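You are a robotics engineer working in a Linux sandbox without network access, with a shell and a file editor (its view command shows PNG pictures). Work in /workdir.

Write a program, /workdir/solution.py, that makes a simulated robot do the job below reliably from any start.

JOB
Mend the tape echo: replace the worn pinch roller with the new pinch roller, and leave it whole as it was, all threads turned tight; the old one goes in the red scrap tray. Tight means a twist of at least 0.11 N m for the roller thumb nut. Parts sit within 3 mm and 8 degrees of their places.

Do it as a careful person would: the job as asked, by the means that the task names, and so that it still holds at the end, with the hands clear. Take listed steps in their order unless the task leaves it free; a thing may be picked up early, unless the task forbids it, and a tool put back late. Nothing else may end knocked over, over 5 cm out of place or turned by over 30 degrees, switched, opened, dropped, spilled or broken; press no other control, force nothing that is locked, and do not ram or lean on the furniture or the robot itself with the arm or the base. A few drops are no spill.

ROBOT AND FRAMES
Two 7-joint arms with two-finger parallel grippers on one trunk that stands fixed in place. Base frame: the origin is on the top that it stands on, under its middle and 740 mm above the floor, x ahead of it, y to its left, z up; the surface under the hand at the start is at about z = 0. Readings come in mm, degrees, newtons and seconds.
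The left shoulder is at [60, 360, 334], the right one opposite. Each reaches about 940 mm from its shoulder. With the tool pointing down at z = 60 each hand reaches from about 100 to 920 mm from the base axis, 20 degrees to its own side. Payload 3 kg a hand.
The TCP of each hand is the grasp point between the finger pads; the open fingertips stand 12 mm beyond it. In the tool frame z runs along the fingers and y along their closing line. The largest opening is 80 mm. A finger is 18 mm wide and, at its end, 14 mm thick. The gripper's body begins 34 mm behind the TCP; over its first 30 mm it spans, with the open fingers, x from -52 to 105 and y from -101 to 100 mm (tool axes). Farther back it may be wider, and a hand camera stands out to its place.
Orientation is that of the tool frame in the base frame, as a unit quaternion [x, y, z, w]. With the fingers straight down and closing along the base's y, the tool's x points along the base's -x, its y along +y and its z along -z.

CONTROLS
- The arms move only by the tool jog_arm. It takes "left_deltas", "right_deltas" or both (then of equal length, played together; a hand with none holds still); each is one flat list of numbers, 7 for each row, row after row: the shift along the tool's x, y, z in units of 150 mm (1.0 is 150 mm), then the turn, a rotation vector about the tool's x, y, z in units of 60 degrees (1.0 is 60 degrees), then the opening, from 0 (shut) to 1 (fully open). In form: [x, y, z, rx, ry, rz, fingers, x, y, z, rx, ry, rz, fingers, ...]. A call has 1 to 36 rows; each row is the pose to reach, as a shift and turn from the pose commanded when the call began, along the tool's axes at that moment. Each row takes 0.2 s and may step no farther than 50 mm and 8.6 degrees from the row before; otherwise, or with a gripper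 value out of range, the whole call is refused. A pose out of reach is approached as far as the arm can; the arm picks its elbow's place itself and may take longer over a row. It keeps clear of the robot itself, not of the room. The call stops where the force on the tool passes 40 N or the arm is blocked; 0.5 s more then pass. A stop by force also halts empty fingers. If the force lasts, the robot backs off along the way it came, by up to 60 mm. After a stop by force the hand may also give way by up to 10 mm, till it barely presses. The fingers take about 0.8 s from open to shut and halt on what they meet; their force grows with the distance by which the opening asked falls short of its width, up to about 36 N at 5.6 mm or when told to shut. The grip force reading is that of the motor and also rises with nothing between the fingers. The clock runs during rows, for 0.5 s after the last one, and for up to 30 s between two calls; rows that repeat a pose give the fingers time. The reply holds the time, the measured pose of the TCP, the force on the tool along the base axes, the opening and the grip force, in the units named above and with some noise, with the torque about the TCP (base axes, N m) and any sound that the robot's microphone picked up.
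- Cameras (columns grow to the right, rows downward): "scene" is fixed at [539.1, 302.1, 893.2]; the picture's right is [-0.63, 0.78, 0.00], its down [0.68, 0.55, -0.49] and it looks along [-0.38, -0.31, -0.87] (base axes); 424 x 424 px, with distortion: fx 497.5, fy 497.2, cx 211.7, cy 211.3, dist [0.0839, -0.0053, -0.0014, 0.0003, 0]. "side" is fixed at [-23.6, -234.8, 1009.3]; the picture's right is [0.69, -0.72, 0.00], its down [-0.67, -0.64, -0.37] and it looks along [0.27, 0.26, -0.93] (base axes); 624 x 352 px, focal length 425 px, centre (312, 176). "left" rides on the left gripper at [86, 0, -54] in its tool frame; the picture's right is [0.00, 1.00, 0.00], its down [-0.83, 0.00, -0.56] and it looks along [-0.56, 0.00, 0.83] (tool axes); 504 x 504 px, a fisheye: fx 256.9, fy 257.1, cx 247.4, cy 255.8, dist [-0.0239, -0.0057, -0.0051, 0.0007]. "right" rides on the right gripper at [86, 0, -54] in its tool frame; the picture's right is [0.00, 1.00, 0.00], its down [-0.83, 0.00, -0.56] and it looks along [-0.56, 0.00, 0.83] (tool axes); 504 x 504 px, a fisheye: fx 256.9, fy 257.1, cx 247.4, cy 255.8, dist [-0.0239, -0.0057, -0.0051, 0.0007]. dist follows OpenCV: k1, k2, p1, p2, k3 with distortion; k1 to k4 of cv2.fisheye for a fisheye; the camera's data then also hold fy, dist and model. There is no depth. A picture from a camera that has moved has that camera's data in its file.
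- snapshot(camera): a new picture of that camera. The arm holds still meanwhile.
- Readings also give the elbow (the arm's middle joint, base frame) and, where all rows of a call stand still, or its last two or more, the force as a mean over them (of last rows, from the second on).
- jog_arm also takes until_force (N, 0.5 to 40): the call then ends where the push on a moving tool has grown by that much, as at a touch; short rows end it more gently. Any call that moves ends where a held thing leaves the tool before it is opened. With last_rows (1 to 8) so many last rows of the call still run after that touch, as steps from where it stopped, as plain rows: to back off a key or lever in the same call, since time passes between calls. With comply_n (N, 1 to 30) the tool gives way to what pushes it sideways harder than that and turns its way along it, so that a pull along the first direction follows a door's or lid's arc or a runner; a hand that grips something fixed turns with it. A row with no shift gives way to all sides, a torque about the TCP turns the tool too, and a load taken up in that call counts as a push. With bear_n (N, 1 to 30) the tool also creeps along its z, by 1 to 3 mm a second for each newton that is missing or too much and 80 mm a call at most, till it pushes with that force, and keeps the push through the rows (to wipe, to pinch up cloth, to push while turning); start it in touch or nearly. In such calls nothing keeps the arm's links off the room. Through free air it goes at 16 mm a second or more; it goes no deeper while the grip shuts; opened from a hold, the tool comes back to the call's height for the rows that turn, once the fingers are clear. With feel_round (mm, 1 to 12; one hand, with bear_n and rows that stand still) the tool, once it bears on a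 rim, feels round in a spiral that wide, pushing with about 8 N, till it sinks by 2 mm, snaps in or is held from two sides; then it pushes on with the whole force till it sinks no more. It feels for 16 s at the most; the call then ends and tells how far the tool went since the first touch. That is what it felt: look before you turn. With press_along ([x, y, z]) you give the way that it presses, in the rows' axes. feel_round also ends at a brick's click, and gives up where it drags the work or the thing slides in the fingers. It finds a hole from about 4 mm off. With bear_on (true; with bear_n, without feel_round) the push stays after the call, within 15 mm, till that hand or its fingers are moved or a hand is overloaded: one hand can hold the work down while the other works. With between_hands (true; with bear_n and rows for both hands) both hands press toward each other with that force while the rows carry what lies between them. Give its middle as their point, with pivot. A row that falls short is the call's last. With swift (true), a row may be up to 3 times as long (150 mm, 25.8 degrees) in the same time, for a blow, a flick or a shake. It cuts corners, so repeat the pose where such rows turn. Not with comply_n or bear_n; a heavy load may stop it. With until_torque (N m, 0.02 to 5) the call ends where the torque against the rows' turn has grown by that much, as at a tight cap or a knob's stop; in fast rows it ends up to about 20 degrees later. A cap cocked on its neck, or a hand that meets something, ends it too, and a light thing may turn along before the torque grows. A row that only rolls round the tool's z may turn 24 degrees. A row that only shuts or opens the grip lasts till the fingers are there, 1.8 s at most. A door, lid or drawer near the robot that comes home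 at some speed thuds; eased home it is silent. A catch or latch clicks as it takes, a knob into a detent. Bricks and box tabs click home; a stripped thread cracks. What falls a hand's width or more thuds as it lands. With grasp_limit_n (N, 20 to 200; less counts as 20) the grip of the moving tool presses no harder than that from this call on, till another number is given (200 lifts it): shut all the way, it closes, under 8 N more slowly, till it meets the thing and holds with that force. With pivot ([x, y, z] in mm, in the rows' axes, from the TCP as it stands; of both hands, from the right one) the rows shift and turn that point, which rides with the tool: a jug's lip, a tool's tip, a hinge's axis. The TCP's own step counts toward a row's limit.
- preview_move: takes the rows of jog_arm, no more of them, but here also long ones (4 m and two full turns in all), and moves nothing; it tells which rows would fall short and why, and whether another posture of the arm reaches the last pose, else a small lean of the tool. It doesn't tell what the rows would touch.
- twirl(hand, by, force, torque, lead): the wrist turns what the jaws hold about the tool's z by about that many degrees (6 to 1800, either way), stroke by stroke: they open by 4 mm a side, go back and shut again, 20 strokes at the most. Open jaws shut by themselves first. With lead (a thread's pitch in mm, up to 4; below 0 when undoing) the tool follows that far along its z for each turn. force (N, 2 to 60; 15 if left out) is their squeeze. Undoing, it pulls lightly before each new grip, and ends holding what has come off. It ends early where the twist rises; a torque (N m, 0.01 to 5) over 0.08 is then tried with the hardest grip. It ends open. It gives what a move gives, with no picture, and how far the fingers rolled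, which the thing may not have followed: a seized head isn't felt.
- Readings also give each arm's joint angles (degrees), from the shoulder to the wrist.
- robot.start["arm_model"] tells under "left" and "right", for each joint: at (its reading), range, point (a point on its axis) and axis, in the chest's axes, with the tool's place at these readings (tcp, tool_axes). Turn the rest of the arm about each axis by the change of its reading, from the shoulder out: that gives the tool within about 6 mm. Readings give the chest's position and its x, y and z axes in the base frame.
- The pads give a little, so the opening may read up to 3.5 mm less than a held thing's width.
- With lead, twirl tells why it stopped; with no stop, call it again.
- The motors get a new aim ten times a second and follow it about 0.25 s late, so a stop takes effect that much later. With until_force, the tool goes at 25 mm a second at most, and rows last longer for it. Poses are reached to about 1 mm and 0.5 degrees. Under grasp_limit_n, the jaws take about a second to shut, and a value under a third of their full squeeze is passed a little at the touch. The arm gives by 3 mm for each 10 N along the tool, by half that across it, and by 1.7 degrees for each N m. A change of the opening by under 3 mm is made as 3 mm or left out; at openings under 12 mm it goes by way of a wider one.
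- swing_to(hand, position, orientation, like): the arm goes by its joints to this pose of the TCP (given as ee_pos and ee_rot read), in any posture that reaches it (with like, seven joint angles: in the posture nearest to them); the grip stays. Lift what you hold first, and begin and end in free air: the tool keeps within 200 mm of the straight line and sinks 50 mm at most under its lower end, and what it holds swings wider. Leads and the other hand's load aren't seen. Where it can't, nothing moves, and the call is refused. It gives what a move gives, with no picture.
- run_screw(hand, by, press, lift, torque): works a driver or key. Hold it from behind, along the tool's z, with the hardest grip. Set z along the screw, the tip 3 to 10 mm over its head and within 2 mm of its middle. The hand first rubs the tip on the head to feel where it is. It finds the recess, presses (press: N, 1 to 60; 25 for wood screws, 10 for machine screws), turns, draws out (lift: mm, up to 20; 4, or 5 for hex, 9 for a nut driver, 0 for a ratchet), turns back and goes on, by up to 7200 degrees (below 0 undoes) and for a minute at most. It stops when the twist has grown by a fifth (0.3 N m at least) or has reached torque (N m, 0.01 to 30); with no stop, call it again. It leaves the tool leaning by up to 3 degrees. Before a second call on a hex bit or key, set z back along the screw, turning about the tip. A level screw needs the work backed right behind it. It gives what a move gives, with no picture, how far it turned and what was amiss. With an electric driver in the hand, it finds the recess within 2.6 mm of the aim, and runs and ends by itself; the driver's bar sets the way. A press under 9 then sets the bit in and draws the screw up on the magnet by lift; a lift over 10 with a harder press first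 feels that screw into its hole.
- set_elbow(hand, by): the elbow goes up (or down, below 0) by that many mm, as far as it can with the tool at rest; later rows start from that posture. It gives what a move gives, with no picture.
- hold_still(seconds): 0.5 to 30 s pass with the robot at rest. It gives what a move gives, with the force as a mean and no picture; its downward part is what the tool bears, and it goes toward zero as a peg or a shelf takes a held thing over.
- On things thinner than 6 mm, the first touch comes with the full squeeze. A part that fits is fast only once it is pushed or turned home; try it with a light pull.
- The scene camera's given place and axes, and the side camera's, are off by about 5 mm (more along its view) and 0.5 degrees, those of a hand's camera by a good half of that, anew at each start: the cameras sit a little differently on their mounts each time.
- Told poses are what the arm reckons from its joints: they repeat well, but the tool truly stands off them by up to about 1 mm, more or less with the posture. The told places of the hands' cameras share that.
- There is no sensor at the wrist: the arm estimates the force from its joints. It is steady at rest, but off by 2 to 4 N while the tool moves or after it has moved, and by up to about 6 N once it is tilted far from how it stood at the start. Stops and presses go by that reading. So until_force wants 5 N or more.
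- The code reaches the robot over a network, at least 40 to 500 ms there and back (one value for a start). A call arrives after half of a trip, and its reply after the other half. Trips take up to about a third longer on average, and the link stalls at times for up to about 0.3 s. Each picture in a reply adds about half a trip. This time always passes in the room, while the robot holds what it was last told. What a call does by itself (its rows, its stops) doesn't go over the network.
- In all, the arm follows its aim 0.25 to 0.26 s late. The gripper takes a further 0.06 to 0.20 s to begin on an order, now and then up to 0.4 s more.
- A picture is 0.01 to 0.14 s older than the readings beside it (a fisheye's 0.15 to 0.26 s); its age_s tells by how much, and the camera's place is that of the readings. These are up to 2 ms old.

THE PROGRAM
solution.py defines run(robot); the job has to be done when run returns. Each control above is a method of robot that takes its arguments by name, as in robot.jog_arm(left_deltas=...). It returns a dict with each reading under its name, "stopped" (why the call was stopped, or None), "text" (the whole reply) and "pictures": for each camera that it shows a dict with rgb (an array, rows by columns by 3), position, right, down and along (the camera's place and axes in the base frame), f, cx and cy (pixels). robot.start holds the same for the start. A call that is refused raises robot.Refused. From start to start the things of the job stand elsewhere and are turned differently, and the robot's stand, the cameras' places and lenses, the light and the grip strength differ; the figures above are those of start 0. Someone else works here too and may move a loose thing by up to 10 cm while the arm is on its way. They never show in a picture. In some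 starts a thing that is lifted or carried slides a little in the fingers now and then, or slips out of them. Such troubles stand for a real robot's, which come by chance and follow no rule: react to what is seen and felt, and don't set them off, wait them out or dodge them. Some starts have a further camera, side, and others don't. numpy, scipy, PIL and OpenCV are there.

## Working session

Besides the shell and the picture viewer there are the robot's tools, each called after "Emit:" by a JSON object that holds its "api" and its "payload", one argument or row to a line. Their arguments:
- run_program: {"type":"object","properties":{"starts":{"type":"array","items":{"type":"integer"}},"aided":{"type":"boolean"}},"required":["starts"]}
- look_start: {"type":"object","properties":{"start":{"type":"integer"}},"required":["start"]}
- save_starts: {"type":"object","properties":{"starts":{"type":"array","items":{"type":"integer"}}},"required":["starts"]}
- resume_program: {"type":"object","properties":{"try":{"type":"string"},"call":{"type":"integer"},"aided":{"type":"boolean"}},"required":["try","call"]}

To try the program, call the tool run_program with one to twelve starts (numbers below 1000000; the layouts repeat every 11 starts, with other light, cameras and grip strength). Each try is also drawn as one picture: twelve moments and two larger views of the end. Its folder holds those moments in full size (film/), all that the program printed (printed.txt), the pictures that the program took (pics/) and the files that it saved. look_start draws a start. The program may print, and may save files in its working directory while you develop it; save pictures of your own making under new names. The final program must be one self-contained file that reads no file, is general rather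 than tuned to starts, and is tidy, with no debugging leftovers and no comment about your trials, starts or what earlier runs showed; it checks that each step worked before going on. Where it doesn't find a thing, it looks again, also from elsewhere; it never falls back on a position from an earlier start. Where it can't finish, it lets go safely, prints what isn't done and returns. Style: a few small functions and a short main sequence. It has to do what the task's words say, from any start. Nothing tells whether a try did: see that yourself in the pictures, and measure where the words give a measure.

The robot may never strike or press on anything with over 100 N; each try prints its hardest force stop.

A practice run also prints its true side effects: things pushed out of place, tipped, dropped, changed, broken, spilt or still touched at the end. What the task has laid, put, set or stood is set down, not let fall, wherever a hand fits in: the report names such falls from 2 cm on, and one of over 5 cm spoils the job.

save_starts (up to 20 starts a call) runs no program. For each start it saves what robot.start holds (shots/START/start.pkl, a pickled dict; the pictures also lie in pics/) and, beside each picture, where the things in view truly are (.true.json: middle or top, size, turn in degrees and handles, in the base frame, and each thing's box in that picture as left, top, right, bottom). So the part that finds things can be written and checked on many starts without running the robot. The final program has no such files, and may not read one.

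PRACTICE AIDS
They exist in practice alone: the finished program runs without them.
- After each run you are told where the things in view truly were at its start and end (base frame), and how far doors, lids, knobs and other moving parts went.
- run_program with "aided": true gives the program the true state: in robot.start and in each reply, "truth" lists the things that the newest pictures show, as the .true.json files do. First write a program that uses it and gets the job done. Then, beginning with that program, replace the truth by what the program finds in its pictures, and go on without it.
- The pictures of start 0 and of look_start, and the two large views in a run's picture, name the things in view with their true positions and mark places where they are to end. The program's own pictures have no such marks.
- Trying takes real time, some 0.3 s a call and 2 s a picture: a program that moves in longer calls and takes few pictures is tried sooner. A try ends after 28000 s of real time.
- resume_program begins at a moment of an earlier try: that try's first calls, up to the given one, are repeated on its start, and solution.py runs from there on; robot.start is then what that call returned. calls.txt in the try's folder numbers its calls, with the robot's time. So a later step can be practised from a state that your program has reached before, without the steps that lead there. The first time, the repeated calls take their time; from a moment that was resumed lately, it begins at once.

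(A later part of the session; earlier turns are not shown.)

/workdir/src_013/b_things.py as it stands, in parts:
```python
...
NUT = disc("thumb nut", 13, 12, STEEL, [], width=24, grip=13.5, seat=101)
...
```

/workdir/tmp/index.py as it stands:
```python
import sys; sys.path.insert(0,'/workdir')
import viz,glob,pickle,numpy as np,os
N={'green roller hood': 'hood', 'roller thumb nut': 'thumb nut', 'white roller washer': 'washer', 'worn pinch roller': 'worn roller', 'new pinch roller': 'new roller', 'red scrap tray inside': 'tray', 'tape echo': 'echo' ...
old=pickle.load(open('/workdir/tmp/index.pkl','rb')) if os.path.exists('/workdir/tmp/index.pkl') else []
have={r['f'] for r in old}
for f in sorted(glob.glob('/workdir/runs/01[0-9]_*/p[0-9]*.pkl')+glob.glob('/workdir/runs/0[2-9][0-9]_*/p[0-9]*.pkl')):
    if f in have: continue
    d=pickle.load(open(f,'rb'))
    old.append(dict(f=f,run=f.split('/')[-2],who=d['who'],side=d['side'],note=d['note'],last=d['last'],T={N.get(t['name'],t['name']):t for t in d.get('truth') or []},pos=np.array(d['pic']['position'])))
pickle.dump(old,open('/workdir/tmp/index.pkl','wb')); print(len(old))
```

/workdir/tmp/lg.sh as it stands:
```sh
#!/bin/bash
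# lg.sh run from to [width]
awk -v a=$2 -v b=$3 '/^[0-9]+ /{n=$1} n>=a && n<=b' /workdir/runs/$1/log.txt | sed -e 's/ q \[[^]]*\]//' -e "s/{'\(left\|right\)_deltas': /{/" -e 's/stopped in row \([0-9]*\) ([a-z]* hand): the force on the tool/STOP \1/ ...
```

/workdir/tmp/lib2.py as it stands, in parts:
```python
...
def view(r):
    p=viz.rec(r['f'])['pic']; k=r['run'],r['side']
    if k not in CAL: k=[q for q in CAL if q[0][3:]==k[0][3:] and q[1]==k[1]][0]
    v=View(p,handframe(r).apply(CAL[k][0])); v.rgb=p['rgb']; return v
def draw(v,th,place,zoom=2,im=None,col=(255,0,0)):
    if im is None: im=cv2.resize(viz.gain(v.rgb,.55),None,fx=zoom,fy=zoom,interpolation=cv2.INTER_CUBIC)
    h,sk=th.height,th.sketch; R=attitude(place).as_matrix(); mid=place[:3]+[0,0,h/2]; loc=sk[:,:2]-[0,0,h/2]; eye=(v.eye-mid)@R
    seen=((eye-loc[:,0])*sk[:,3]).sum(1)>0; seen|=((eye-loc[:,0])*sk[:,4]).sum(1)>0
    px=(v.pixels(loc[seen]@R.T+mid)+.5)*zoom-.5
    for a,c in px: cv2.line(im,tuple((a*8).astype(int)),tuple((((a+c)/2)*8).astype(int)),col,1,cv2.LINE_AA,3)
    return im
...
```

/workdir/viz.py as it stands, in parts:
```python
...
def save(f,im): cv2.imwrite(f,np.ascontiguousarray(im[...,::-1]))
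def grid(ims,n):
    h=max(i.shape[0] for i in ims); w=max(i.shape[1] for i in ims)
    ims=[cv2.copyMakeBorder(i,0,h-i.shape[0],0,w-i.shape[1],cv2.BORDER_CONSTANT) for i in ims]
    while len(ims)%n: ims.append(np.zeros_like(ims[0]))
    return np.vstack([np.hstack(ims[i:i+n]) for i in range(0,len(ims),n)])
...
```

Emit:
{"api": "run_program", "payload": {
  "starts": [58,59,60,61,62,63,64,65,66,67,68,69],
  "aided": true
}}

```text
start 58: the program ran to its end; ended at 696 s after 222 calls; force stops 2, the hardest at 40 N; side effects: none; picture: runs/015_start58/film.png
truly, at the start (base frame, mm): tape echo middle [288.0, -97.0, 55.0], turned -119.0 degrees; new pinch roller middle [431.0, -325.0, 8.0], turned -70.0 degrees; green roller hood middle [243.0, -147.0, 101.0], turned -119.0 degrees; red scrap tray inside top [278.0, 183.0, 4.0], turned -74.0 degrees; tape echo leaflet middle [599.0, -102.0, 133.0], turned -96.0 degrees; duct tape middle [570.0, -530.0, 24.0], turned -105.0 degrees; enamel mug middle [400.0, -600.0, 40.0], turned -102.0 degrees; pen pot middle [560.0, 320.0, 49.0], turned -71.0 degrees
truly, at the end (base frame, mm): tape echo middle [288.0, -97.0, 55.0], turned -119.0 degrees; new pinch roller middle [237.0, -143.0, 84.0], turned -74.0 degrees; green roller hood middle [243.0, -146.0, 101.0], turned -119.0 degrees; worn pinch roller middle [280.0, 183.0, 12.0], turned -112.0 degrees; red scrap tray inside top [279.0, 184.0, 4.0], turned -74.0 degrees

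start 59: the program ran to its end; ended at 728 s after 254 calls; force stops 0; side effects: none; picture: runs/015_start59/film.png
truly, at the start (base frame, mm): tape echo middle [270.0, 69.0, 55.0], turned -75.0 degrees; new pinch roller middle [173.0, -266.0, 8.0], turned -114.0 degrees; green roller hood middle [272.0, 2.0, 101.0], turned -75.0 degrees; red scrap tray inside top [254.0, 391.0, 4.0], turned -103.0 degrees; tape echo leaflet middle [590.0, 159.0, 133.0], turned -85.0 degrees; pen pot middle [560.0, 520.0, 49.0], turned -71.0 degrees; duct tape middle [570.0, -330.0, 24.0], turned -105.0 degrees
truly, at the end (base frame, mm): tape echo middle [269.0, 68.0, 55.0], turned -75.0 degrees; new pinch roller middle [264.0, -1.0, 84.0], turned 106.0 degrees; green roller hood middle [270.0, 1.0, 101.0], turned -75.0 degrees; worn pinch roller middle [258.0, 390.0, 12.0], turned -75.0 degrees; red scrap tray inside top [255.0, 393.0, 4.0], turned -103.0 degrees

start 60: the program ran to its end; ended at 536 s after 163 calls; force stops 0; side effects: none; picture: runs/015_start60/film.png
truly, at the start (base frame, mm): tape echo middle [223.0, -35.0, 55.0], turned -92.0 degrees; new pinch roller middle [294.0, -244.0, 8.0], turned -51.0 degrees; green roller hood middle [204.0, -100.0, 101.0], turned -92.0 degrees; red scrap tray inside top [247.0, 264.0, 4.0], turned -108.0 degrees; tape echo leaflet middle [483.0, -48.0, 133.0], turned -94.0 degrees; duct tape middle [570.0, -430.0, 24.0], turned -105.0 degrees; enamel mug middle [400.0, -500.0, 40.0], turned -102.0 degrees
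truly, at the end (base frame, mm): tape echo middle [223.0, -35.0, 55.0], turned -92.0 degrees; new pinch roller middle [294.0, -244.0, 8.0], turned -51.0 degrees; white roller washer middle [198.0, -100.0, 96.0], turned -92.0 degrees; roller thumb nut middle [243.0, -78.0, 72.0], turned -149.0 degrees; green roller hood middle [460.0, 260.0, 38.0], turned -91.0 degrees; worn pinch roller middle [198.0, -100.0, 84.0], turned -92.0 degrees; red scrap tray inside top [247.0, 264.0, 4.0], turned -108.0 degrees
Stopped: the thumb nut does not get to its place. Not done: thumb nut off, washer off, worn roller into the tray, new roller on, washer on, thumb nut on and tight, hood on.

start 61: the program ran to its end; ended at 693 s after 205 calls; force stops 1, the hardest at 48 N; side effects: none; picture: runs/015_start61/film.png
truly, at the start (base frame, mm): tape echo middle [214.0, 14.0, 55.0], turned -100.0 degrees; new pinch roller middle [250.0, -244.0, 8.0], turned -177.0 degrees; green roller hood middle [187.0, -48.0, 101.0], turned -100.0 degrees; red scrap tray inside top [211.0, 255.0, 4.0], turned -102.0 degrees; duct tape middle [570.0, -430.0, 24.0], turned -105.0 degrees; pen pot middle [560.0, 420.0, 49.0], turned -71.0 degrees; tape echo leaflet middle [509.0, -64.0, 133.0], turned -104.0 degrees; enamel mug middle [400.0, -500.0, 40.0], turned -102.0 degrees
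truly, at the end (base frame, mm): tape echo middle [214.0, 14.0, 55.0], turned -100.0 degrees; new pinch roller middle [181.0, -46.0, 84.0], turned -165.0 degrees; green roller hood middle [187.0, -48.0, 101.0], turned -100.0 degrees; worn pinch roller middle [210.0, 255.0, 12.0], turned -100.0 degrees; red scrap tray inside top [211.0, 256.0, 4.0], turned -102.0 degrees

start 62: the program ran to its end; ended at 822 s after 287 calls; force stops 0; side effects: none; picture: runs/015_start62/film.png
truly, at the start (base frame, mm): tape echo middle [294.0, -243.0, 55.0], turned -85.0 degrees; new pinch roller middle [206.0, -556.0, 8.0], turned 21.0 degrees; green roller hood middle [283.0, -310.0, 101.0], turned -85.0 degrees; red scrap tray inside top [187.0, -2.0, 4.0], turned -63.0 degrees; enamel mug middle [400.0, -700.0, 40.0], turned -102.0 degrees; tape echo leaflet middle [596.0, -281.0, 133.0], turned -90.0 degrees; duct tape middle [570.0, -630.0, 24.0], turned -105.0 degrees
truly, at the end (base frame, mm): tape echo middle [294.0, -243.0, 55.0], turned -85.0 degrees; green roller hood middle [283.0, -310.0, 101.0], turned -85.0 degrees; worn pinch roller middle [187.0, -3.0, 12.0], turned -88.0 degrees; red scrap tray inside top [187.0, -2.0, 4.0], turned -63.0 degrees

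start 63: the program ran to its end; ended at 796 s after 305 calls; force stops 0; side effects: none; picture: runs/015_start63/film.png
truly, at the start (base frame, mm): tape echo middle [265.0, 26.0, 55.0], turned -107.0 degrees; new pinch roller middle [381.0, -255.0, 8.0], turned -75.0 degrees; green roller hood middle [231.0, -31.0, 101.0], turned -107.0 degrees; red scrap tray inside top [246.0, 323.0, 4.0], turned -127.0 degrees; tape echo leaflet middle [561.0, 6.0, 133.0], turned -98.0 degrees; duct tape middle [570.0, -380.0, 24.0], turned -105.0 degrees; pen pot middle [560.0, 470.0, 49.0], turned -71.0 degrees; enamel mug middle [400.0, -450.0, 40.0], turned -102.0 degrees
truly, at the end (base frame, mm): tape echo middle [263.0, 28.0, 55.0], turned -108.0 degrees; new pinch roller middle [222.0, -27.0, 84.0], turned -75.0 degrees; green roller hood middle [228.0, -30.0, 102.0], turned -108.0 degrees; worn pinch roller middle [245.0, 322.0, 12.0], turned -104.0 degrees; red scrap tray inside top [246.0, 323.0, 4.0], turned -127.0 degrees

start 64: the program ran to its end; ended at 492 s after 120 calls; force stops 0; side effects: none; picture: runs/015_start64/film.png
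truly, at the start (base frame, mm): tape echo middle [284.0, -148.0, 55.0], turned -82.0 degrees; new pinch roller middle [121.0, -70.0, 8.0], turned 126.0 degrees; green roller hood middle [277.0, -215.0, 101.0], turned -82.0 degrees; red scrap tray inside top [93.0, 150.0, 4.0], turned -92.0 degrees; tape echo leaflet middle [542.0, -30.0, 133.0], turned -87.0 degrees; enamel mug middle [350.0, -550.0, 40.0], turned -102.0 degrees; duct tape middle [520.0, -480.0, 24.0], turned -105.0 degrees
truly, at the end (base frame, mm): tape echo middle [284.0, -148.0, 55.0], turned -82.0 degrees; new pinch roller middle [121.0, -70.0, 8.0], turned 126.0 degrees; white roller washer middle [342.0, -131.0, 76.0], turned -82.0 degrees; roller thumb nut middle [351.0, -190.0, 78.0], turned -82.0 degrees; green roller hood middle [295.0, 80.0, 38.0], turned -82.0 degrees; worn pinch roller middle [98.0, 151.0, 12.0], turned -76.0 degrees; red scrap tray inside top [93.0, 150.0, 4.0], turned -92.0 degrees
Stopped: it found no way there; nothing moved. Not done: new roller on, washer on, thumb nut on and tight, hood on.

start 65: the program ran to its end; ended at 742 s after 260 calls; force stops 0; side effects: none; picture: runs/015_start65/film.png
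truly, at the start (base frame, mm): tape echo middle [285.0, -99.0, 55.0], turned -68.0 degrees; new pinch roller middle [224.0, -381.0, 8.0], turned 20.0 degrees; green roller hood middle [294.0, -165.0, 101.0], turned -68.0 degrees; red scrap tray inside top [199.0, 195.0, 4.0], turned -103.0 degrees; tape echo leaflet middle [563.0, -184.0, 133.0], turned -88.0 degrees; duct tape middle [520.0, -530.0, 24.0], turned -105.0 degrees; enamel mug middle [350.0, -600.0, 40.0], turned -102.0 degrees
truly, at the end (base frame, mm): tape echo middle [285.0, -99.0, 55.0], turned -68.0 degrees; new pinch roller middle [289.0, -167.0, 84.0], turned 19.0 degrees; green roller hood middle [294.0, -165.0, 101.0], turned -68.0 degrees; worn pinch roller middle [199.0, 197.0, 12.0], turned -70.0 degrees; red scrap tray inside top [200.0, 195.0, 4.0], turned -103.0 degrees

start 66: the program ran to its end; ended at 709 s after 226 calls; force stops 0; side effects: none; picture: runs/015_start66/film.png
truly, at the start (base frame, mm): tape echo middle [210.0, -76.0, 55.0], turned -102.0 degrees; new pinch roller middle [260.0, -285.0, 8.0], turned 143.0 degrees; green roller hood middle [181.0, -136.0, 101.0], turned -102.0 degrees; red scrap tray inside top [310.0, 207.0, 4.0], turned -76.0 degrees; tape echo leaflet middle [529.0, 24.0, 133.0], turned -91.0 degrees; enamel mug middle [350.0, -550.0, 40.0], turned -102.0 degrees; duct tape middle [520.0, -480.0, 24.0], turned -105.0 degrees
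truly, at the end (base frame, mm): tape echo middle [210.0, -76.0, 55.0], turned -103.0 degrees; new pinch roller middle [174.0, -134.0, 84.0], turned 168.0 degrees; green roller hood middle [180.0, -136.0, 101.0], turned -102.0 degrees; worn pinch roller middle [311.0, 209.0, 12.0], turned -104.0 degrees; red scrap tray inside top [311.0, 207.0, 4.0], turned -76.0 degrees

start 67: the program ran to its end; ended at 431 s after 145 calls; force stops 0; side effects: none; picture: runs/015_start67/film.png
truly, at the start (base frame, mm): tape echo middle [246.0, 23.0, 55.0], turned -74.0 degrees; new pinch roller middle [204.0, -281.0, 8.0], turned 53.0 degrees; green roller hood middle [248.0, -44.0, 101.0], turned -74.0 degrees; red scrap tray inside top [274.0, 339.0, 4.0], turned -102.0 degrees; tape echo leaflet middle [560.0, 70.0, 133.0], turned -89.0 degrees; duct tape middle [520.0, -380.0, 24.0], turned -105.0 degrees
truly, at the end (base frame, mm): tape echo middle [246.0, 23.0, 55.0], turned -74.0 degrees; new pinch roller middle [204.0, -281.0, 8.0], turned 53.0 degrees; white roller washer middle [303.0, 48.0, 76.0], turned -76.0 degrees; roller thumb nut middle [320.0, -10.0, 78.0], turned -78.0 degrees; green roller hood middle [323.0, -190.0, 38.0], turned -74.0 degrees; worn pinch roller middle [275.0, 340.0, 12.0], turned -79.0 degrees; red scrap tray inside top [274.0, 340.0, 4.0], turned -102.0 degrees
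Stopped: it found no way there; nothing moved. Not done: new roller on, washer on, thumb nut on and tight, hood on.

start 68: the program ran to its end; ended at 668 s after 185 calls; force stops 0; side effects: none; picture: runs/015_start68/film.png
truly, at the start (base frame, mm): tape echo middle [271.0, 105.0, 55.0], turned -84.0 degrees; new pinch roller middle [116.0, 8.0, 8.0], turned -71.0 degrees; green roller hood middle [262.0, 39.0, 101.0], turned -84.0 degrees; red scrap tray inside top [246.0, 380.0, 4.0], turned -91.0 degrees; pen pot middle [510.0, 520.0, 49.0], turned -71.0 degrees; tape echo leaflet middle [513.0, 77.0, 133.0], turned -89.0 degrees; insulating tape middle [330.0, 600.0, 10.0], turned -76.0 degrees; red scrap tray middle [246.0, 380.0, 18.0], turned -91.0 degrees
truly, at the end (base frame, mm): tape echo middle [271.0, 105.0, 55.0], turned -84.0 degrees; new pinch roller middle [256.0, 38.0, 84.0], turned -84.0 degrees; green roller hood middle [262.0, 39.0, 101.0], turned -84.0 degrees; worn pinch roller middle [246.0, 384.0, 12.0], turned -71.0 degrees; red scrap tray inside top [246.0, 381.0, 4.0], turned -91.0 degrees

start 69: the program ran to its end; ended at 853 s after 275 calls; force stops 0; side effects: none; picture: runs/015_start69/film.png
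truly, at the start (base frame, mm): tape echo middle [288.0, -97.0, 55.0], turned -119.0 degrees; new pinch roller middle [431.0, -325.0, 8.0], turned -70.0 degrees; green roller hood middle [243.0, -146.0, 101.0], turned -119.0 degrees; red scrap tray inside top [278.0, 183.0, 4.0], turned -74.0 degrees; tape echo leaflet middle [599.0, -102.0, 133.0], turned -96.0 degrees; enamel mug middle [400.0, -600.0, 40.0], turned -102.0 degrees; duct tape middle [570.0, -530.0, 24.0], turned -105.0 degrees
truly, at the end (base frame, mm): tape echo middle [288.0, -97.0, 55.0], turned -119.0 degrees; new pinch roller middle [237.0, -143.0, 84.0], turned -86.0 degrees; green roller hood middle [243.0, -146.0, 101.0], turned -119.0 degrees; worn pinch roller middle [283.0, 185.0, 12.0], turned -115.0 degrees; red scrap tray inside top [278.0, 184.0, 4.0], turned -74.0 degrees
```

```bash
cd /workdir; for n in 64 67; do grep -B8 -A6 REFUSED runs/015_start$n/log.txt | cut -c1-250; echo; done; grep -H "SEARCH" runs/015_*/log.txt | cut -c1-120 | awk -F: '{c[$1]++; if (c[$1]<4) print}'
```

```text
112 t481 put>set_down>lower jog_a r {'right_deltas': 5, 'until_force': 6} [ 98.1 151.1  19.7] y44.5 p-0.1 op 36.5 g 36.5 F [0.0, -1.1, 1.5] q [ 59  33  22 131 -33  22  64]  stopped in row 3 (right hand): the force on the tool changed by as much as wa
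      T worn roller [98.0, 151.0, 12.0] yaw -76.0 tilt 0 [4.0, 20.0]
113 t482 let_go>grip jog_a r {'right_deltas': 2} [ 97.8 151.5  19.6] y44.6 p-0.2 op 51.3 g 0.0 F [0.1, -0.7, 0.3] q [ 60  33  22 130 -33  22  65]  
114 t484 let_go jog_a r {'right_deltas': 3} [ 98.  151.4  49.9] y44.6 p-0.2 op 51.3 g 0.0 F [0.5, -0.3, 0.2] q [ 57  28  25 132 -29  25  62]  
115 t485 let_go>lift_elbow set_e r {'by': 300} [ 98.  151.5  49.6] y44.6 p-0.2 op 51.3 g 0.0 F [0.3, -1.1, -0.1] q [ 68  26  16 133 -18  23  54]  
116 snap right find>find ('find', 'worn roller', array([ 98.1, 151.1,   4. ,  87.6,   0. ,   0. ]), array([ 269.7, -215.2,    0. ,    7.4,    0. ,    0. ]))
      M worn roller 1 views 169 score 0.97 [ 98.3 151.3   4.   87.6   0.    0. ] err [0.3 0.3 0.  0. ] tilt 0 0.1s
117 t488 next_leg>first_followable>make_way_for>rest jog_a r {'right_deltas': 12} [ 98.1 150.8 190.6] y44.5 p-0.1 op 51.3 g 0.0 F [0.0, -0.2, -0.3] q [ 61   7  25 134  -4  40  44]  
REFUSED swing_to it found no way there; nothing moved
118 t489 clear_hands>rest jog_a r {'right_deltas': 6} [ 98.  150.5 190.2] y44.5 p-0.1 op 51.3 g 0.1 F [0.3, -0.6, -0.7] q [ 61   7  25 134  -4  40  44]  
119 t492 clear_hands>rest swing r {'position': [340, np.float64(-388.8), 620], 'orientation': [0, 1, 0, 0], 'like': [0, -42, 0, 112, 0, 110, 0]} [ 339.7 -388.6  620.3] y0.3 p0.1 op 51.3 g 0.2 F [0.0, 0.1, -0.9] q [  0 -41  -3 112  -2 108  -3]  

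137 t418 put>set_down>lower jog_a r {'right_deltas': 4, 'until_force': 6} [274.3 338.9  18. ] y31.7 p0.0 op 36.9 g 37.1 F [-1.8, 0.7, 0.9] q [ 52  62  29  75 -33  50  57]  stopped in row 3 (right hand): the force on the tool changed by as much as was
      T worn roller [275.0, 340.0, 12.0] yaw -79.0 tilt 0 [4.0, 20.0]
138 t420 let_go>grip jog_a r {'right_deltas': 2} [274.3 338.   17.9] y31.7 p-0.3 op 51.0 g 0.0 F [-1.9, 0.6, 0.5] q [ 52  62  29  75 -33  51  57]  
139 t421 let_go jog_a r {'right_deltas': 4} [274.2 338.5  48.4] y31.7 p0.0 op 51.0 g 0.0 F [-1.0, 0.5, 0.4] q [ 51  59  30  77 -32  52  57]  
140 t422 let_go>lift_elbow set_e r {'by': 300} [273.9 338.8  48. ] y31.7 p-0.1 op 51.0 g 0.0 F [-0.7, 0.0, -0.3] q [ 64  55  12  78 -14  48  48]  
141 snap right find>find ('find', 'worn roller', array([274.3, 338.9,   4. , -11.6,   0. ,   0. ]), array([243. , -45.9,   0. ,  15.3,   0. ,   0. ]))
      M worn roller 1 views 169 score 0.75 [274.3 339.    4.  -11.6   0.    0. ] err [-0.7 -1.   0.   0. ] tilt 0 0.1s
142 t427 next_leg>first_followable>make_way_for>rest jog_a r {'right_deltas': 12} [272.7 339.8 339.8] y31.7 p-0.1 op 51.0 g 0.0 F [-1.1, -0.1, -0.5] q [ 63  37  16  66 -10  79  46]  
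REFUSED swing_to it found no way there; nothing moved
143 t428 clear_hands>rest jog_a r {'right_deltas': 1} [273.  339.8 339.7] y31.7 p-0.1 op 51.0 g 0.0 F [-1.2, -0.1, -0.2] q [ 63  37  16  65 -10  79  46]  
144 t431 clear_hands>rest swing r {'position': [340, np.float64(-388.8), 620], 'orientation': [0, 1, 0, 0], 'like': [0, -42, 0, 112, 0, 110, 0]} [ 339.9 -389.   619.9] y-0.1 p0.0 op 51.0 g 0.0 F [-0.8, 0.6, 0.0] q [  0 -41  -3 112  -2 109  -3]  

runs/015_start59/log.txt:   SEARCH hood [ 384.6 -129.4    0.    15.3    0.     0. ]
runs/015_start60/log.txt:   SEARCH thumb nut [272.5 -87.9  72.   -2.2   0.    0. ]
runs/015_start67/log.txt:   SEARCH hood [248.3 -43.7   0.   15.3   0.    0. ]
runs/015_start67/log.txt:   SEARCH hood [ 282.3 -308.7   21.9   90.2   33.9   16.7]
runs/015_start69/log.txt:   SEARCH hood [429.8  80.8   0.  -29.3   0.    0. ]
```

```bash
cd /workdir; tmp/lg.sh 015_start60 44 110 190 | grep -v "preview"
```

```text
44 t87 take>lower l {6, uf: 12} [198.8 -99.8 114.7] y-3.8 p0.1 op 39.1 g 0.1 F [0.4, 0.1, 1.3] 
45 t88 take>grip l {2} [198.8 -99.7 114.7] y-3.7 p0.1 op 23.5 g 30.0 F [0.3, -1.0, 1.6] 
46 t155 unscrew twirl l {'by': -1800, 'lead': -1.0, 'force': 30} [ 198.4 -100. 116.7] y17.1 p0.2 op 37.4 g 0.0 F [-2.2, 1.8, -1.9] {'fingers rolled': -741.0} 
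 T thumb nut [198.0, -100.0, 109.0] yaw -73.0 tilt 0 [103.0, 115.0]
47 t228 unscrew twirl l {'by': -1800, 'lead': -1.0, 'force': 30} [ 198.3 -100. 119.4] y17.4 p-0.3 op 37.4 g 0.0 F [0.5, 1.1, -1.6] {'fingers rolled': -900.0} 
 T thumb nut [198.0, -100.0, 111.0] yaw 107.0 tilt 0 [105.0, 117.0]
48 t273 unscrew twirl l {'by': -1800, 'lead': -1.0, 'force': 30} [198.3 -99.7 125.5] y17.5 p-0.2 op 23.5 g 29.6 F [-0.6, 0.4, -1.3] {'fingers rolled': -540.0} it has come off its thread and 
 T thumb nut [199.0, -99.0, 118.0] yaw -73.0 tilt 1 [112.0, 124.0]
49 t274 put>travel l {1} [197.2 -99.3 138.3] y17.5 p-0.1 op 23.5 g 30.0 F [-0.4, 1.0, -2.0] 
 T thumb nut [198.0, -99.0, 130.0] yaw -73.0 tilt 0 [124.0, 137.0]
50 t275 put>travel l {6} [272.5 -87.9 114.2] y-1.0 p-0.2 op 0.0 g 23.5 F [-0.1, 1.5, 1.6] stopped in row 5 (left hand): the held thing left the tool
 T thumb nut [243.0, -78.0, 72.0] yaw -149.0 tilt 159 [61.0, 84.0]
51 t277 let_go>grip l {2} [272.6 -87.9 114.1] y-1.0 p-0.1 op 38.1 g 0.1 F [-0.9, 1.7, 1.5] 
52 t278 let_go l {3} [272.3 -87.8 140.9] y-1.0 p-0.1 op 38.1 g 0.0 F [1.0, 0.9, -1.4] 
53 t279 let_go>lift_elbow set_e l {'by': 300} [272.4 -87.8 140.7] y-1.0 p-0.1 op 38.1 g 0.1 F [1.1, 0.9, -1.4] 
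 SEARCH thumb nut [272.5 -87.9 72. -2.2 0. 0. ]
55 t281 search>search>views_round>travel l {1} [272.4 -87.9 144.9] y-1.0 p-0.1 op 38.1 g 0.1 F [-0.8, 1.8, -1.8] 
56 t284 search>search>views_round>travel l {10} [ 361.3 -111.9 200.2] y-64.8 p-19.9 op 38.1 g 0.2 F [-0.7, 2.0, -1.0] 
57 snap left search>search>views_round ('search', 'thumb nut', array([272.5, -87.9, 72. , -2.2, 0. , 0. ]), array([200.1, -98.1, 0. , -2.2, 0. , 0. ]), {'hood': array([460.3, 260.1, 0. , -0.
59 t285 search>search>views_round>travel l {1} [ 361.4 -111.9 200.3] y-64.5 p-19.9 op 38.1 g 0.0 F [-0.7, 2.1, -1.0] 
60 t287 search>search>views_round>travel l {7} [ 235.3 -172.2 200.1] y-64.6 p-19.9 op 38.1 g 0.1 F [1.0, 2.3, -1.4] 
61 snap left search>search>views_round ('search', 'thumb nut', array([272.5, -87.9, 72. , -2.2, 0. , 0. ]), array([200.1, -98.1, 0. , -2.2, 0. , 0. ]), {'hood': array([460.3, 260.1, 0. , -0.
 M tape echo 2 views 30000 score 0.81 [ 198.4 -100.8 0. -2.2 0. 0. ] err [-0.3 -1.6 0. -0.2] tilt 0 2.3s
 M thumb nut 2 views 30018 score 0.79 [ 199.9 -101.6 101. 0.8 0. 0. ] err [-43.1 -23.6 35. 0. ] tilt 159 <<<< 0.8s
 M thumb nut 2 views 40000 score 0.97 [420.1 -96.1 62.1 44.5 92.8 0.2] err [177.1 -18.1 -3.9 0. ] tilt 159 <<<< 1.0s
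 LEG thumb nut aside left cost 6.69 [420.1 -96.1 71.8 -88. -30. ] [281.9 -89. 89.1 -88. 45. ] [281.9 -89. 72. -2.2 0. 0. ] 1.1s
63 t294 take>travel l {1} [ 235.5 -172.2 200.2] y-64.5 p-19.8 op 38.1 g 0.1 F [1.1, 2.4, -1.3] 
64 t298 take>travel l {15} [421. -97. 235.3] y-88.1 p-30.3 op 38.1 g 0.0 F [-1.5, 0.9, 0.0] 
65 t303 take>lower l {22, uf: 12} [419.4 -96.7 141.9] y-88.3 p-29.9 op 38.1 g 0.0 F [1.7, 1.2, -0.4] STOP 21 changed by as much as was asked
 T leaflet [521.0, -54.0, 133.0] yaw -90.0 tilt 0 [0.0, 265.0]
66 t305 take>lower l {9, uf: 12} [420.1 -96.1 138.9] y-88.1 p-29.8 op 38.1 g 0.0 F [0.3, 3.0, -0.8] STOP 3 changed by as much as was asked
 T leaflet [524.0, -54.0, 133.0] yaw -90.0 tilt 0 [0.0, 265.0]
67 snap left take>find>find ('find', 'thumb nut', array([420.1, -96.1, 62.1, 44.5, 92.8, 0.2]), array([ 198.4, -100.8, 0. , -2.2, 0. , 0. ]))
 M thumb nut 1 views 169 score 0.65 [ 438.2 -103.1 62.1 44.5 85.6 -12.7] err [195.2 -25.1 -3.9 0. ] tilt 159 <<<< 0.1s
 LEG thumb nut aside left cost 6.54 [ 438.2 -103.1 71.9 -100. -30. ] [ 281.9 -89. 88.9 -100. 30. ] [281.9 -89. 72. -2.2 0. 0. ] 1.1s
69 t309 take>travel l {7} [420.7 -96.8 236.7] y-88.1 p-30.2 op 38.1 g 0.0 F [0.2, 2.9, -2.8] 
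70 t310 take>travel l {4} [ 438.2 -103.6 235.5] y-99.9 p-30.3 op 38.1 g 0.0 F [-2.2, 3.6, 0.9] 
71 t315 take>lower l {22, uf: 12} [ 438. -103. 142.2] y-100.1 p-29.8 op 38.1 g 0.1 F [-0.4, 1.9, -0.9] STOP 21 changed by as much as was asked
 T leaflet [528.0, -55.0, 133.0] yaw -89.0 tilt 0 [0.0, 265.0]
72 t317 take>lower l {9, uf: 12} [ 437.9 -103.7 132.9] y-100.2 p-29.9 op 38.1 g 0.0 F [-1.7, 2.0, -2.2] STOP 4 changed by as much as was asked
 T leaflet [534.0, -55.0, 133.0] yaw -88.0 tilt 0 [0.0, 265.0]
73 snap left take>find>find ('find', 'thumb nut', array([ 438.2, -103.1, 62.1, 44.5, 85.6, -12.7]), array([ 198.4, -100.8, 0. , -2.2, 0. , 0. ]))
 M thumb nut 1 views 169 score 0.86 [ 456.8 -107. 62.1 44.5 74.8 -19.1] err [213.8 -29. -3.9 0. ] tilt 159 <<<< 0.1s
 LEG thumb nut aside left cost 6.42 [ 456.8 -107. 73.1 -104. -30. ] [ 281.9 -89. 88.9 -104. 30. ] [281.9 -89. 72. -2.2 0. 0. ] 1.2s
75 t321 take>travel l {7} [ 439.7 -103.7 236.2] y-99.9 p-30.0 op 38.1 g 0.1 F [0.3, 1.4, -3.0] 
76 t323 take>travel l {4} [ 457.3 -107.2 265. ] y-103.8 p-30.1 op 38.1 g 0.1 F [-0.2, 2.3, -0.2] 
77 t328 take>lower l {22, uf: 12} [ 457.2 -107.1 158.2] y-103.7 p-30.1 op 38.1 g 0.0 F [1.1, 2.8, 1.0] 
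78 t330 take>lower l {12, uf: 12} [ 456.9 -107.7 146.7] y-103.9 p-29.8 op 38.1 g 0.0 F [0.1, 2.4, -0.7] STOP 4 changed by as much as was asked
 T leaflet [539.0, -57.0, 133.0] yaw -88.0 tilt 0 [0.0, 265.0]
79 t331 take>lower l {10, uf: 12} [ 456.9 -106.8 137.7] y-104.4 p-30.2 op 38.1 g 0.0 F [0.4, 1.0, -0.3] STOP 4 changed by as much as was asked
 T leaflet [542.0, -57.0, 133.0] yaw -87.0 tilt 0 [0.0, 265.0]
80 snap left take>find>find ('find', 'thumb nut', array([ 456.8, -107. , 62.1, 44.5, 74.8, -19.1]), array([ 198.4, -100.8, 0. , -2.2, 0. , 0. ]))
 M thumb nut 1 views 169 score 0.97 [ 469.5 -110. 62.1 44.5 72.2 -27. ] err [226.5 -32. -3.9 0. ] tilt 159 <<<< 0.1s
 LEG thumb nut aside left cost 6.44 [ 469.5 -110. 73.3 -112. -45. ] [ 281.9 -89. 87.7 -112. 15. ] [281.9 -89. 72. -2.2 0. 0. ] 1.3s
82 t336 take>travel l {9} [ 458.7 -107.1 269.1] y-103.9 p-30.0 op 38.1 g 0.1 F [-0.1, 0.6, -2.0] 
83 t337 take>travel l {4} [ 469.7 -109.7 276.2] y-111.7 p-44.8 op 38.1 g 0.0 F [0.2, 1.9, -1.1] 
84 t343 take>lower l {22, uf: 12} [ 470.1 -110.2 167.8] y-111.7 p-44.8 op 38.1 g 0.0 F [-0.7, 1.9, -0.1] 
85 t345 take>lower l {14, uf: 12} [ 468.8 -110.3 131.9] y-112.2 p-45.0 op 38.1 g 0.0 F [-1.6, 3.3, -2.1] STOP 9 changed by as much as was asked
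 T leaflet [549.0, -57.0, 133.0] yaw -86.0 tilt 0 [0.0, 265.0]
86 t347 take>lower l {7, uf: 12} [ 469.5 -110.2 122.6] y-112.3 p-44.6 op 38.1 g 0.1 F [0.0, 1.8, -2.2] STOP 4 changed by as much as was asked
 T leaflet [555.0, -57.0, 133.0] yaw -85.0 tilt 0 [0.0, 265.0]
87 snap left take>find>find ('find', 'thumb nut', array([ 469.5, -110. , 62.1, 44.5, 72.2, -27. ]), array([ 198.4, -100.8, 0. , -2.2, 0. , 0. ]))
 M thumb nut 1 views 169 score 0.74 [ 484.3 -104.5 62.1 44.5 80.9 -21.3] err [241.3 -26.5 -3.9 0. ] tilt 159 <<<< 0.1s
 LEG thumb nut aside left cost 6.49 [ 484.3 -104.5 72.3 -104. -30. ] [ 281.9 -89. 88.9 -104. 30. ] [281.9 -89. 72. -2.2 0. 0. ] 1.3s
89 t352 take>travel l {11} [ 469.4 -110.9 276.3] y-112.3 p-45.1 op 38.1 g 0.0 F [0.8, 1.1, -3.9] 
90 t353 take>travel l {3} [ 484.2 -105.7 268.5] y-103.8 p-30.4 op 38.1 g 0.1 F [-0.3, 1.4, -1.4] 
91 t358 take>lower l {22, uf: 12} [ 484.5 -104.4 158.8] y-103.7 p-30.2 op 38.1 g 0.0 F [-0.9, 0.6, 0.9] 
92 t360 take>lower l {12, uf: 12} [ 484.7 -104.1 144.4] y-104.2 p-30.0 op 38.1 g 0.1 F [-0.3, -0.1, -1.4] STOP 5 changed by as much as was asked
 T leaflet [563.0, -58.0, 133.0] yaw -84.0 tilt 0 [0.0, 265.0]
93 t362 take>lower l {10, uf: 12} [ 484.2 -104.9 138.3] y-104.0 p-29.9 op 38.1 g 0.1 F [-1.2, 1.6, 0.8] STOP 4 changed by as much as was asked
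 T leaflet [565.0, -58.0, 133.0] yaw -84.0 tilt 0 [0.0, 265.0]
94 snap left take>find>find ('find', 'thumb nut', array([ 484.3, -104.5, 62.1, 44.5, 80.9, -21.3]), array([ 198.4, -100.8, 0. , -2.2, 0. , 0. ]))
 M thumb nut 1 views 169 score 0.96 [ 497.5 -115.1 62.1 44.5 69.8 -27.7] err [254.5 -37.1 -3.9 0. ] tilt 159 <<<< 0.1s
 LEG thumb nut aside left cost 6.34 [ 497.5 -115.1 73.4 -112. -30. ] [ 281.9 -89. 87.7 -112. 15. ] [281.9 -89. 72. -2.2 0. 0. ] 1.5s
96 t367 take>travel l {9} [ 484.8 -104.9 265.7] y-104.0 p-29.8 op 38.1 g 0.1 F [-0.4, 2.1, -2.5] 
97 t368 take>travel l {4} [ 497.8 -115.5 267.8] y-112.1 p-29.9 op 38.1 g 0.1 F [-0.4, 3.9, -0.6] 
98 t373 take>lower l {22, uf: 12} [ 498.2 -115. 159.3] y-111.9 p-30.0 op 38.1 g 0.1 F [-0.8, 0.9, -0.8] 
99 t376 take>lower l {12, uf: 12} [ 497.8 -114.7 119.2] y-112.2 p-30.0 op 38.1 g 0.0 F [0.7, 2.7, -1.8] STOP 10 changed by as much as was asked
 T leaflet [576.0, -58.0, 133.0] yaw -82.0 tilt 0 [0.0, 265.0]
100 t378 take>lower l {4, uf: 12} [ 497.1 -115.1 111. ] y-111.9 p-30.1 op 38.1 g 0.1 F [-1.1, 1.8, -3.2] STOP 4 changed by as much as was asked
 T leaflet [582.0, -58.0, 133.0] yaw -81.0 tilt 0 [0.0, 265.0]
101 snap left take>find>find ('find', 'thumb nut', array([ 497.5, -115.1, 62.1, 44.5, 69.8, -27.7]), array([ 198.4, -100.8, 0. , -2.2, 0. , 0. ]))
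 M thumb nut 1 views 169 score 0.97 [ 518.5 -105.6 62.1 44.5 71.3 -24.2] err [275.5 -27.6 -3.9 0. ] tilt 159 <<<< 0.1s
 LEG thumb nut aside left cost 6.35 [ 518.5 -105.6 73.4 -108. -30. ] [ 281.9 -89. 87.7 -108. 15. ] [281.9 -89. 72. -2.2 0. 0. ] 1.4s
103 t383 take>travel l {11} [ 498. -114.7 267.9] y-112.0 p-30.0 op 38.1 g 0.1 F [1.1, 1.2, -2.5] 
104 t384 take>travel l {3} [ 518.7 -106.1 297.8] y-107.8 p-29.9 op 38.1 g 0.2 F [-0.5, 1.9, -0.2] 
105 t389 take>lower l {22, uf: 12} [ 519.2 -105.9 188.7] y-107.8 p-30.0 op 38.1 g 0.0 F [1.9, 1.7, 0.8] 
106 t392 take>lower l {18, uf: 12} [ 518.5 -105.3 151. ] y-108.0 p-29.8 op 38.1 g 0.1 F [1.1, 1.8, -1.2] STOP 10 changed by as much as was asked
 T leaflet [584.0, -58.0, 133.0] yaw -81.0 tilt 0 [0.0, 265.0]
107 t394 take>lower l {11, uf: 12} [ 518.4 -105.9 148. ] y-108.1 p-29.9 op 38.1 g 0.0 F [0.0, 1.5, -1.8] STOP 3 changed by as much as was asked
 T leaflet [585.0, -58.0, 133.0] yaw -81.0 tilt 0 [0.0, 265.0]
108 snap left take>find>find ('find', 'thumb nut', array([ 518.5, -105.6, 62.1, 44.5, 71.3, -24.2]), array([ 198.4, -100.8, 0. , -2.2, 0. , 0. ]))
 M thumb nut 1 views 169 score 1.03 [ 524.8 -119.6 62.1 44.5 69.4 -26. ] err [281.8 -41.6 -3.9 0. ] tilt 159 <<<< 0.1s
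 LEG thumb nut aside left cost 6.35 [ 524.8 -119.6 72.3 -112. -15. ] [ 281.9 -89. 88.9 -112. 30. ] [281.9 -89. 72. -2.2 0. 0. ] 1.4s
110 t399 take>travel l {11} [ 519.5 -106.6 298.1] y-108.1 p-30.3 op 38.1 g 0.1 F [-1.1, 1.4, -2.0] 
```

```bash
cd /workdir; python tmp/index.py; grep -n "T leaflet" runs/015_start60/log.txt | head -3; tmp/lg.sh 015_start60 20 42 150 | grep -v "^ M"; cat > tmp/m3.py <<'E'
from lib2 import *
rs=[r for r in I if r['run']=='015_start60' and r['note'] and r['note'][0]=='search'][:2]
ims=[]
for r in rs:
    v=view(r); im=draw(v,NUT,np.array([420.1,-96.1,62.1,44.5,92.8,0.2]),2); ims.append(im)
    print(r['T'].get('thumb nut'))
viz.save('/workdir/tmp/a.png',viz.grid(ims,2))
E
cd tmp; python m3.py
```

```text
1529
5:      T leaflet [483.0, -48.0, 133.0] yaw -94.0 tilt 0 [0.0, 265.0]
107:      T leaflet [521.0, -54.0, 133.0] yaw -90.0 tilt 0 [0.0, 265.0]
109:      T leaflet [524.0, -54.0, 133.0] yaw -90.0 tilt 0 [0.0, 265.0]
20 t49 take>travel l {13} [206.4 -97.9 162.6] y-20.1 p0.1 op 36.4 g 0.0 F [-0.2, 1.9, 0.6] 
21 t50 take>lower l {1, uf: 12} [206. -98.3 166.2] y-20.0 p0.0 op 36.4 g 0.0 F [-0.1, 2.1, -1.2] 
22 snap left take>find>find ('find', 'hood', array([206.1, -98.4, 62. , -2.2, 0. , 0. ]), array([200.1, -98.1, 0. , -2.2, 0. , 0. ]))
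23 t51 take l {1} [205. -99.1 166.1] y-20.0 p-0.1 op 36.4 g 0.1 F [-0.9, 1.6, -1.4] 
24 t53 take>lower l {6, uf: 12} [204. -99.6 137.6] y-20.0 p0.0 op 36.4 g 0.0 F [-1.1, 1.0, -0.7] 
25 t54 take>grip l {2} [203.9 -99.9 137.7] y-20.0 p0.0 op 21.4 g 30.2 F [-1.4, 0.0, 0.2] 
26 t56 put>travel l {5} [ 204.2 -100.5 201.9] y-19.9 p-0.1 op 21.4 g 30.3 F [-0.4, 1.7, -2.4] {'heard': 'pop'} 
 T hood [205.0, -100.0, 165.0] yaw -92.0 tilt 1 [126.0, 204.0]
27 t61 put>travel l {22} [415. 197.9 208.5] y-20.0 p-0.0 op 21.1 g 29.7 F [-2.3, -0.2, -2.8] 
 T hood [415.0, 198.0, 166.0] yaw -91.0 tilt 0 [128.0, 205.0]
28 t63 put>travel l {5} [460.1 259.5 178. ] y-20.0 p-0.1 op 21.1 g 29.8 F [-0.9, 2.4, -1.3] 
 T hood [460.0, 260.0, 136.0] yaw -91.0 tilt 0 [97.0, 174.0]
29 t64 put>travel l {1} [459.9 259.5 178.2] y-20.0 p-0.1 op 21.1 g 30.0 F [-1.1, 2.4, -0.5] 
 T hood [460.0, 260.0, 136.0] yaw -91.0 tilt 0 [98.0, 175.0]
30 t67 put>travel l {9} [459.8 260.2 99.8] y-20.0 p0.1 op 21.1 g 29.9 F [-1.6, 0.8, -1.1] 
 T hood [460.0, 260.0, 57.0] yaw -91.0 tilt 0 [19.0, 96.0]
31 t69 put>set_down>lower l {14, uf: 6} [459.9 260. 80.6] y-20.1 p-0.0 op 21.1 g 30.1 F [-1.7, 1.6, 2.4] STOP 10 changed by as much as was asked
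 T hood [460.0, 260.0, 38.0] yaw -91.0 tilt 0 [0.0, 77.0]
32 t71 put>set_down>lower l {6, uf: 6} [460. 260.1 80.5] y-20.1 p-0.0 op 21.1 g 30.1 F [-1.4, -0.1, 0.1] STOP 2 changed by as much as was asked
33 t72 let_go>grip l {2} [460. 260.2 80.5] y-20.1 p0.2 op 36.0 g 0.0 F [-1.0, 0.7, 0.1] 
34 t73 let_go l {3} [459.3 260.1 109.6] y-20.0 p0.1 op 36.0 g 0.0 F [-0.9, 0.1, -3.4] 
35 t74 let_go>lift_elbow set_e l {'by': 300} [459.5 260.1 109.5] y-20.0 p0.1 op 36.0 g 0.0 F [-0.9, 0.1, -3.4] 
36 snap left find>find ('find', 'hood', array([460. , 260.1, 0. , -2.2, 0. , 0. ]), array([200.1, -98.1, 0. , -2.2, 0. , 0. ]))
37 preview {34} ok
 LEG thumb nut aside left cost 0.02 [200.1 -98.1 114.5 -4. 0. ] [283.6 -86.4 85.5 -4. 0. ] [283.6 -86.4 72. -2.2 0. 0. ] 0.1s
38 t77 take>travel l {3} [460. 260.2 144.9] y-20.1 p-0.0 op 39.1 g 0.1 F [0.1, -0.1, -0.3] 
39 t82 take>travel l {22} [212.8 -83.3 144.5] y-4.2 p0.2 op 39.1 g 0.1 F [-0.1, 3.4, 0.4] 
40 t83 take>travel l {1} [200.8 -99.2 144.2] y-3.8 p0.1 op 39.1 g 0.0 F [-0.3, 2.5, -3.0] 
41 t84 take>lower l {1, uf: 12} [200.2 -98.4 141.1] y-4.4 p0.1 op 39.1 g 0.0 F [1.6, 1.4, -1.0] 
42 snap left take>find>find ('find', 'thumb nut', array([200.1, -98.1, 101. , -2.2, 0. , 0. ]), array([200.1, -98.1, 0. , -2.2, 0. , 0. ]))
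 T washer [198.0, -100.0, 96.0] yaw -92.0 tilt 0 [92.0, 100.0]
 T thumb nut [198.0, -100.0, 107.0] yaw -92.0 tilt 0 [101.0, 113.0]
 T worn roller [198.0, -100.0, 84.0] yaw -92.0 tilt 0 [76.0, 92.0]
{'name': 'roller thumb nut', 'centre': [243.0, -78.0, 72.0], 'size': [24.0, 24.0, 12.0], 'yaw': -149.0, 'tilt': 159, 'foot_top_z': [61.0, 84.0]}
{'name': 'roller thumb nut', 'centre': [243.0, -78.0, 72.0], 'size': [24.0, 24.0, 12.0], 'yaw': -149.0, 'tilt': 159, 'foot_top_z': [61.0, 84.0]}
```

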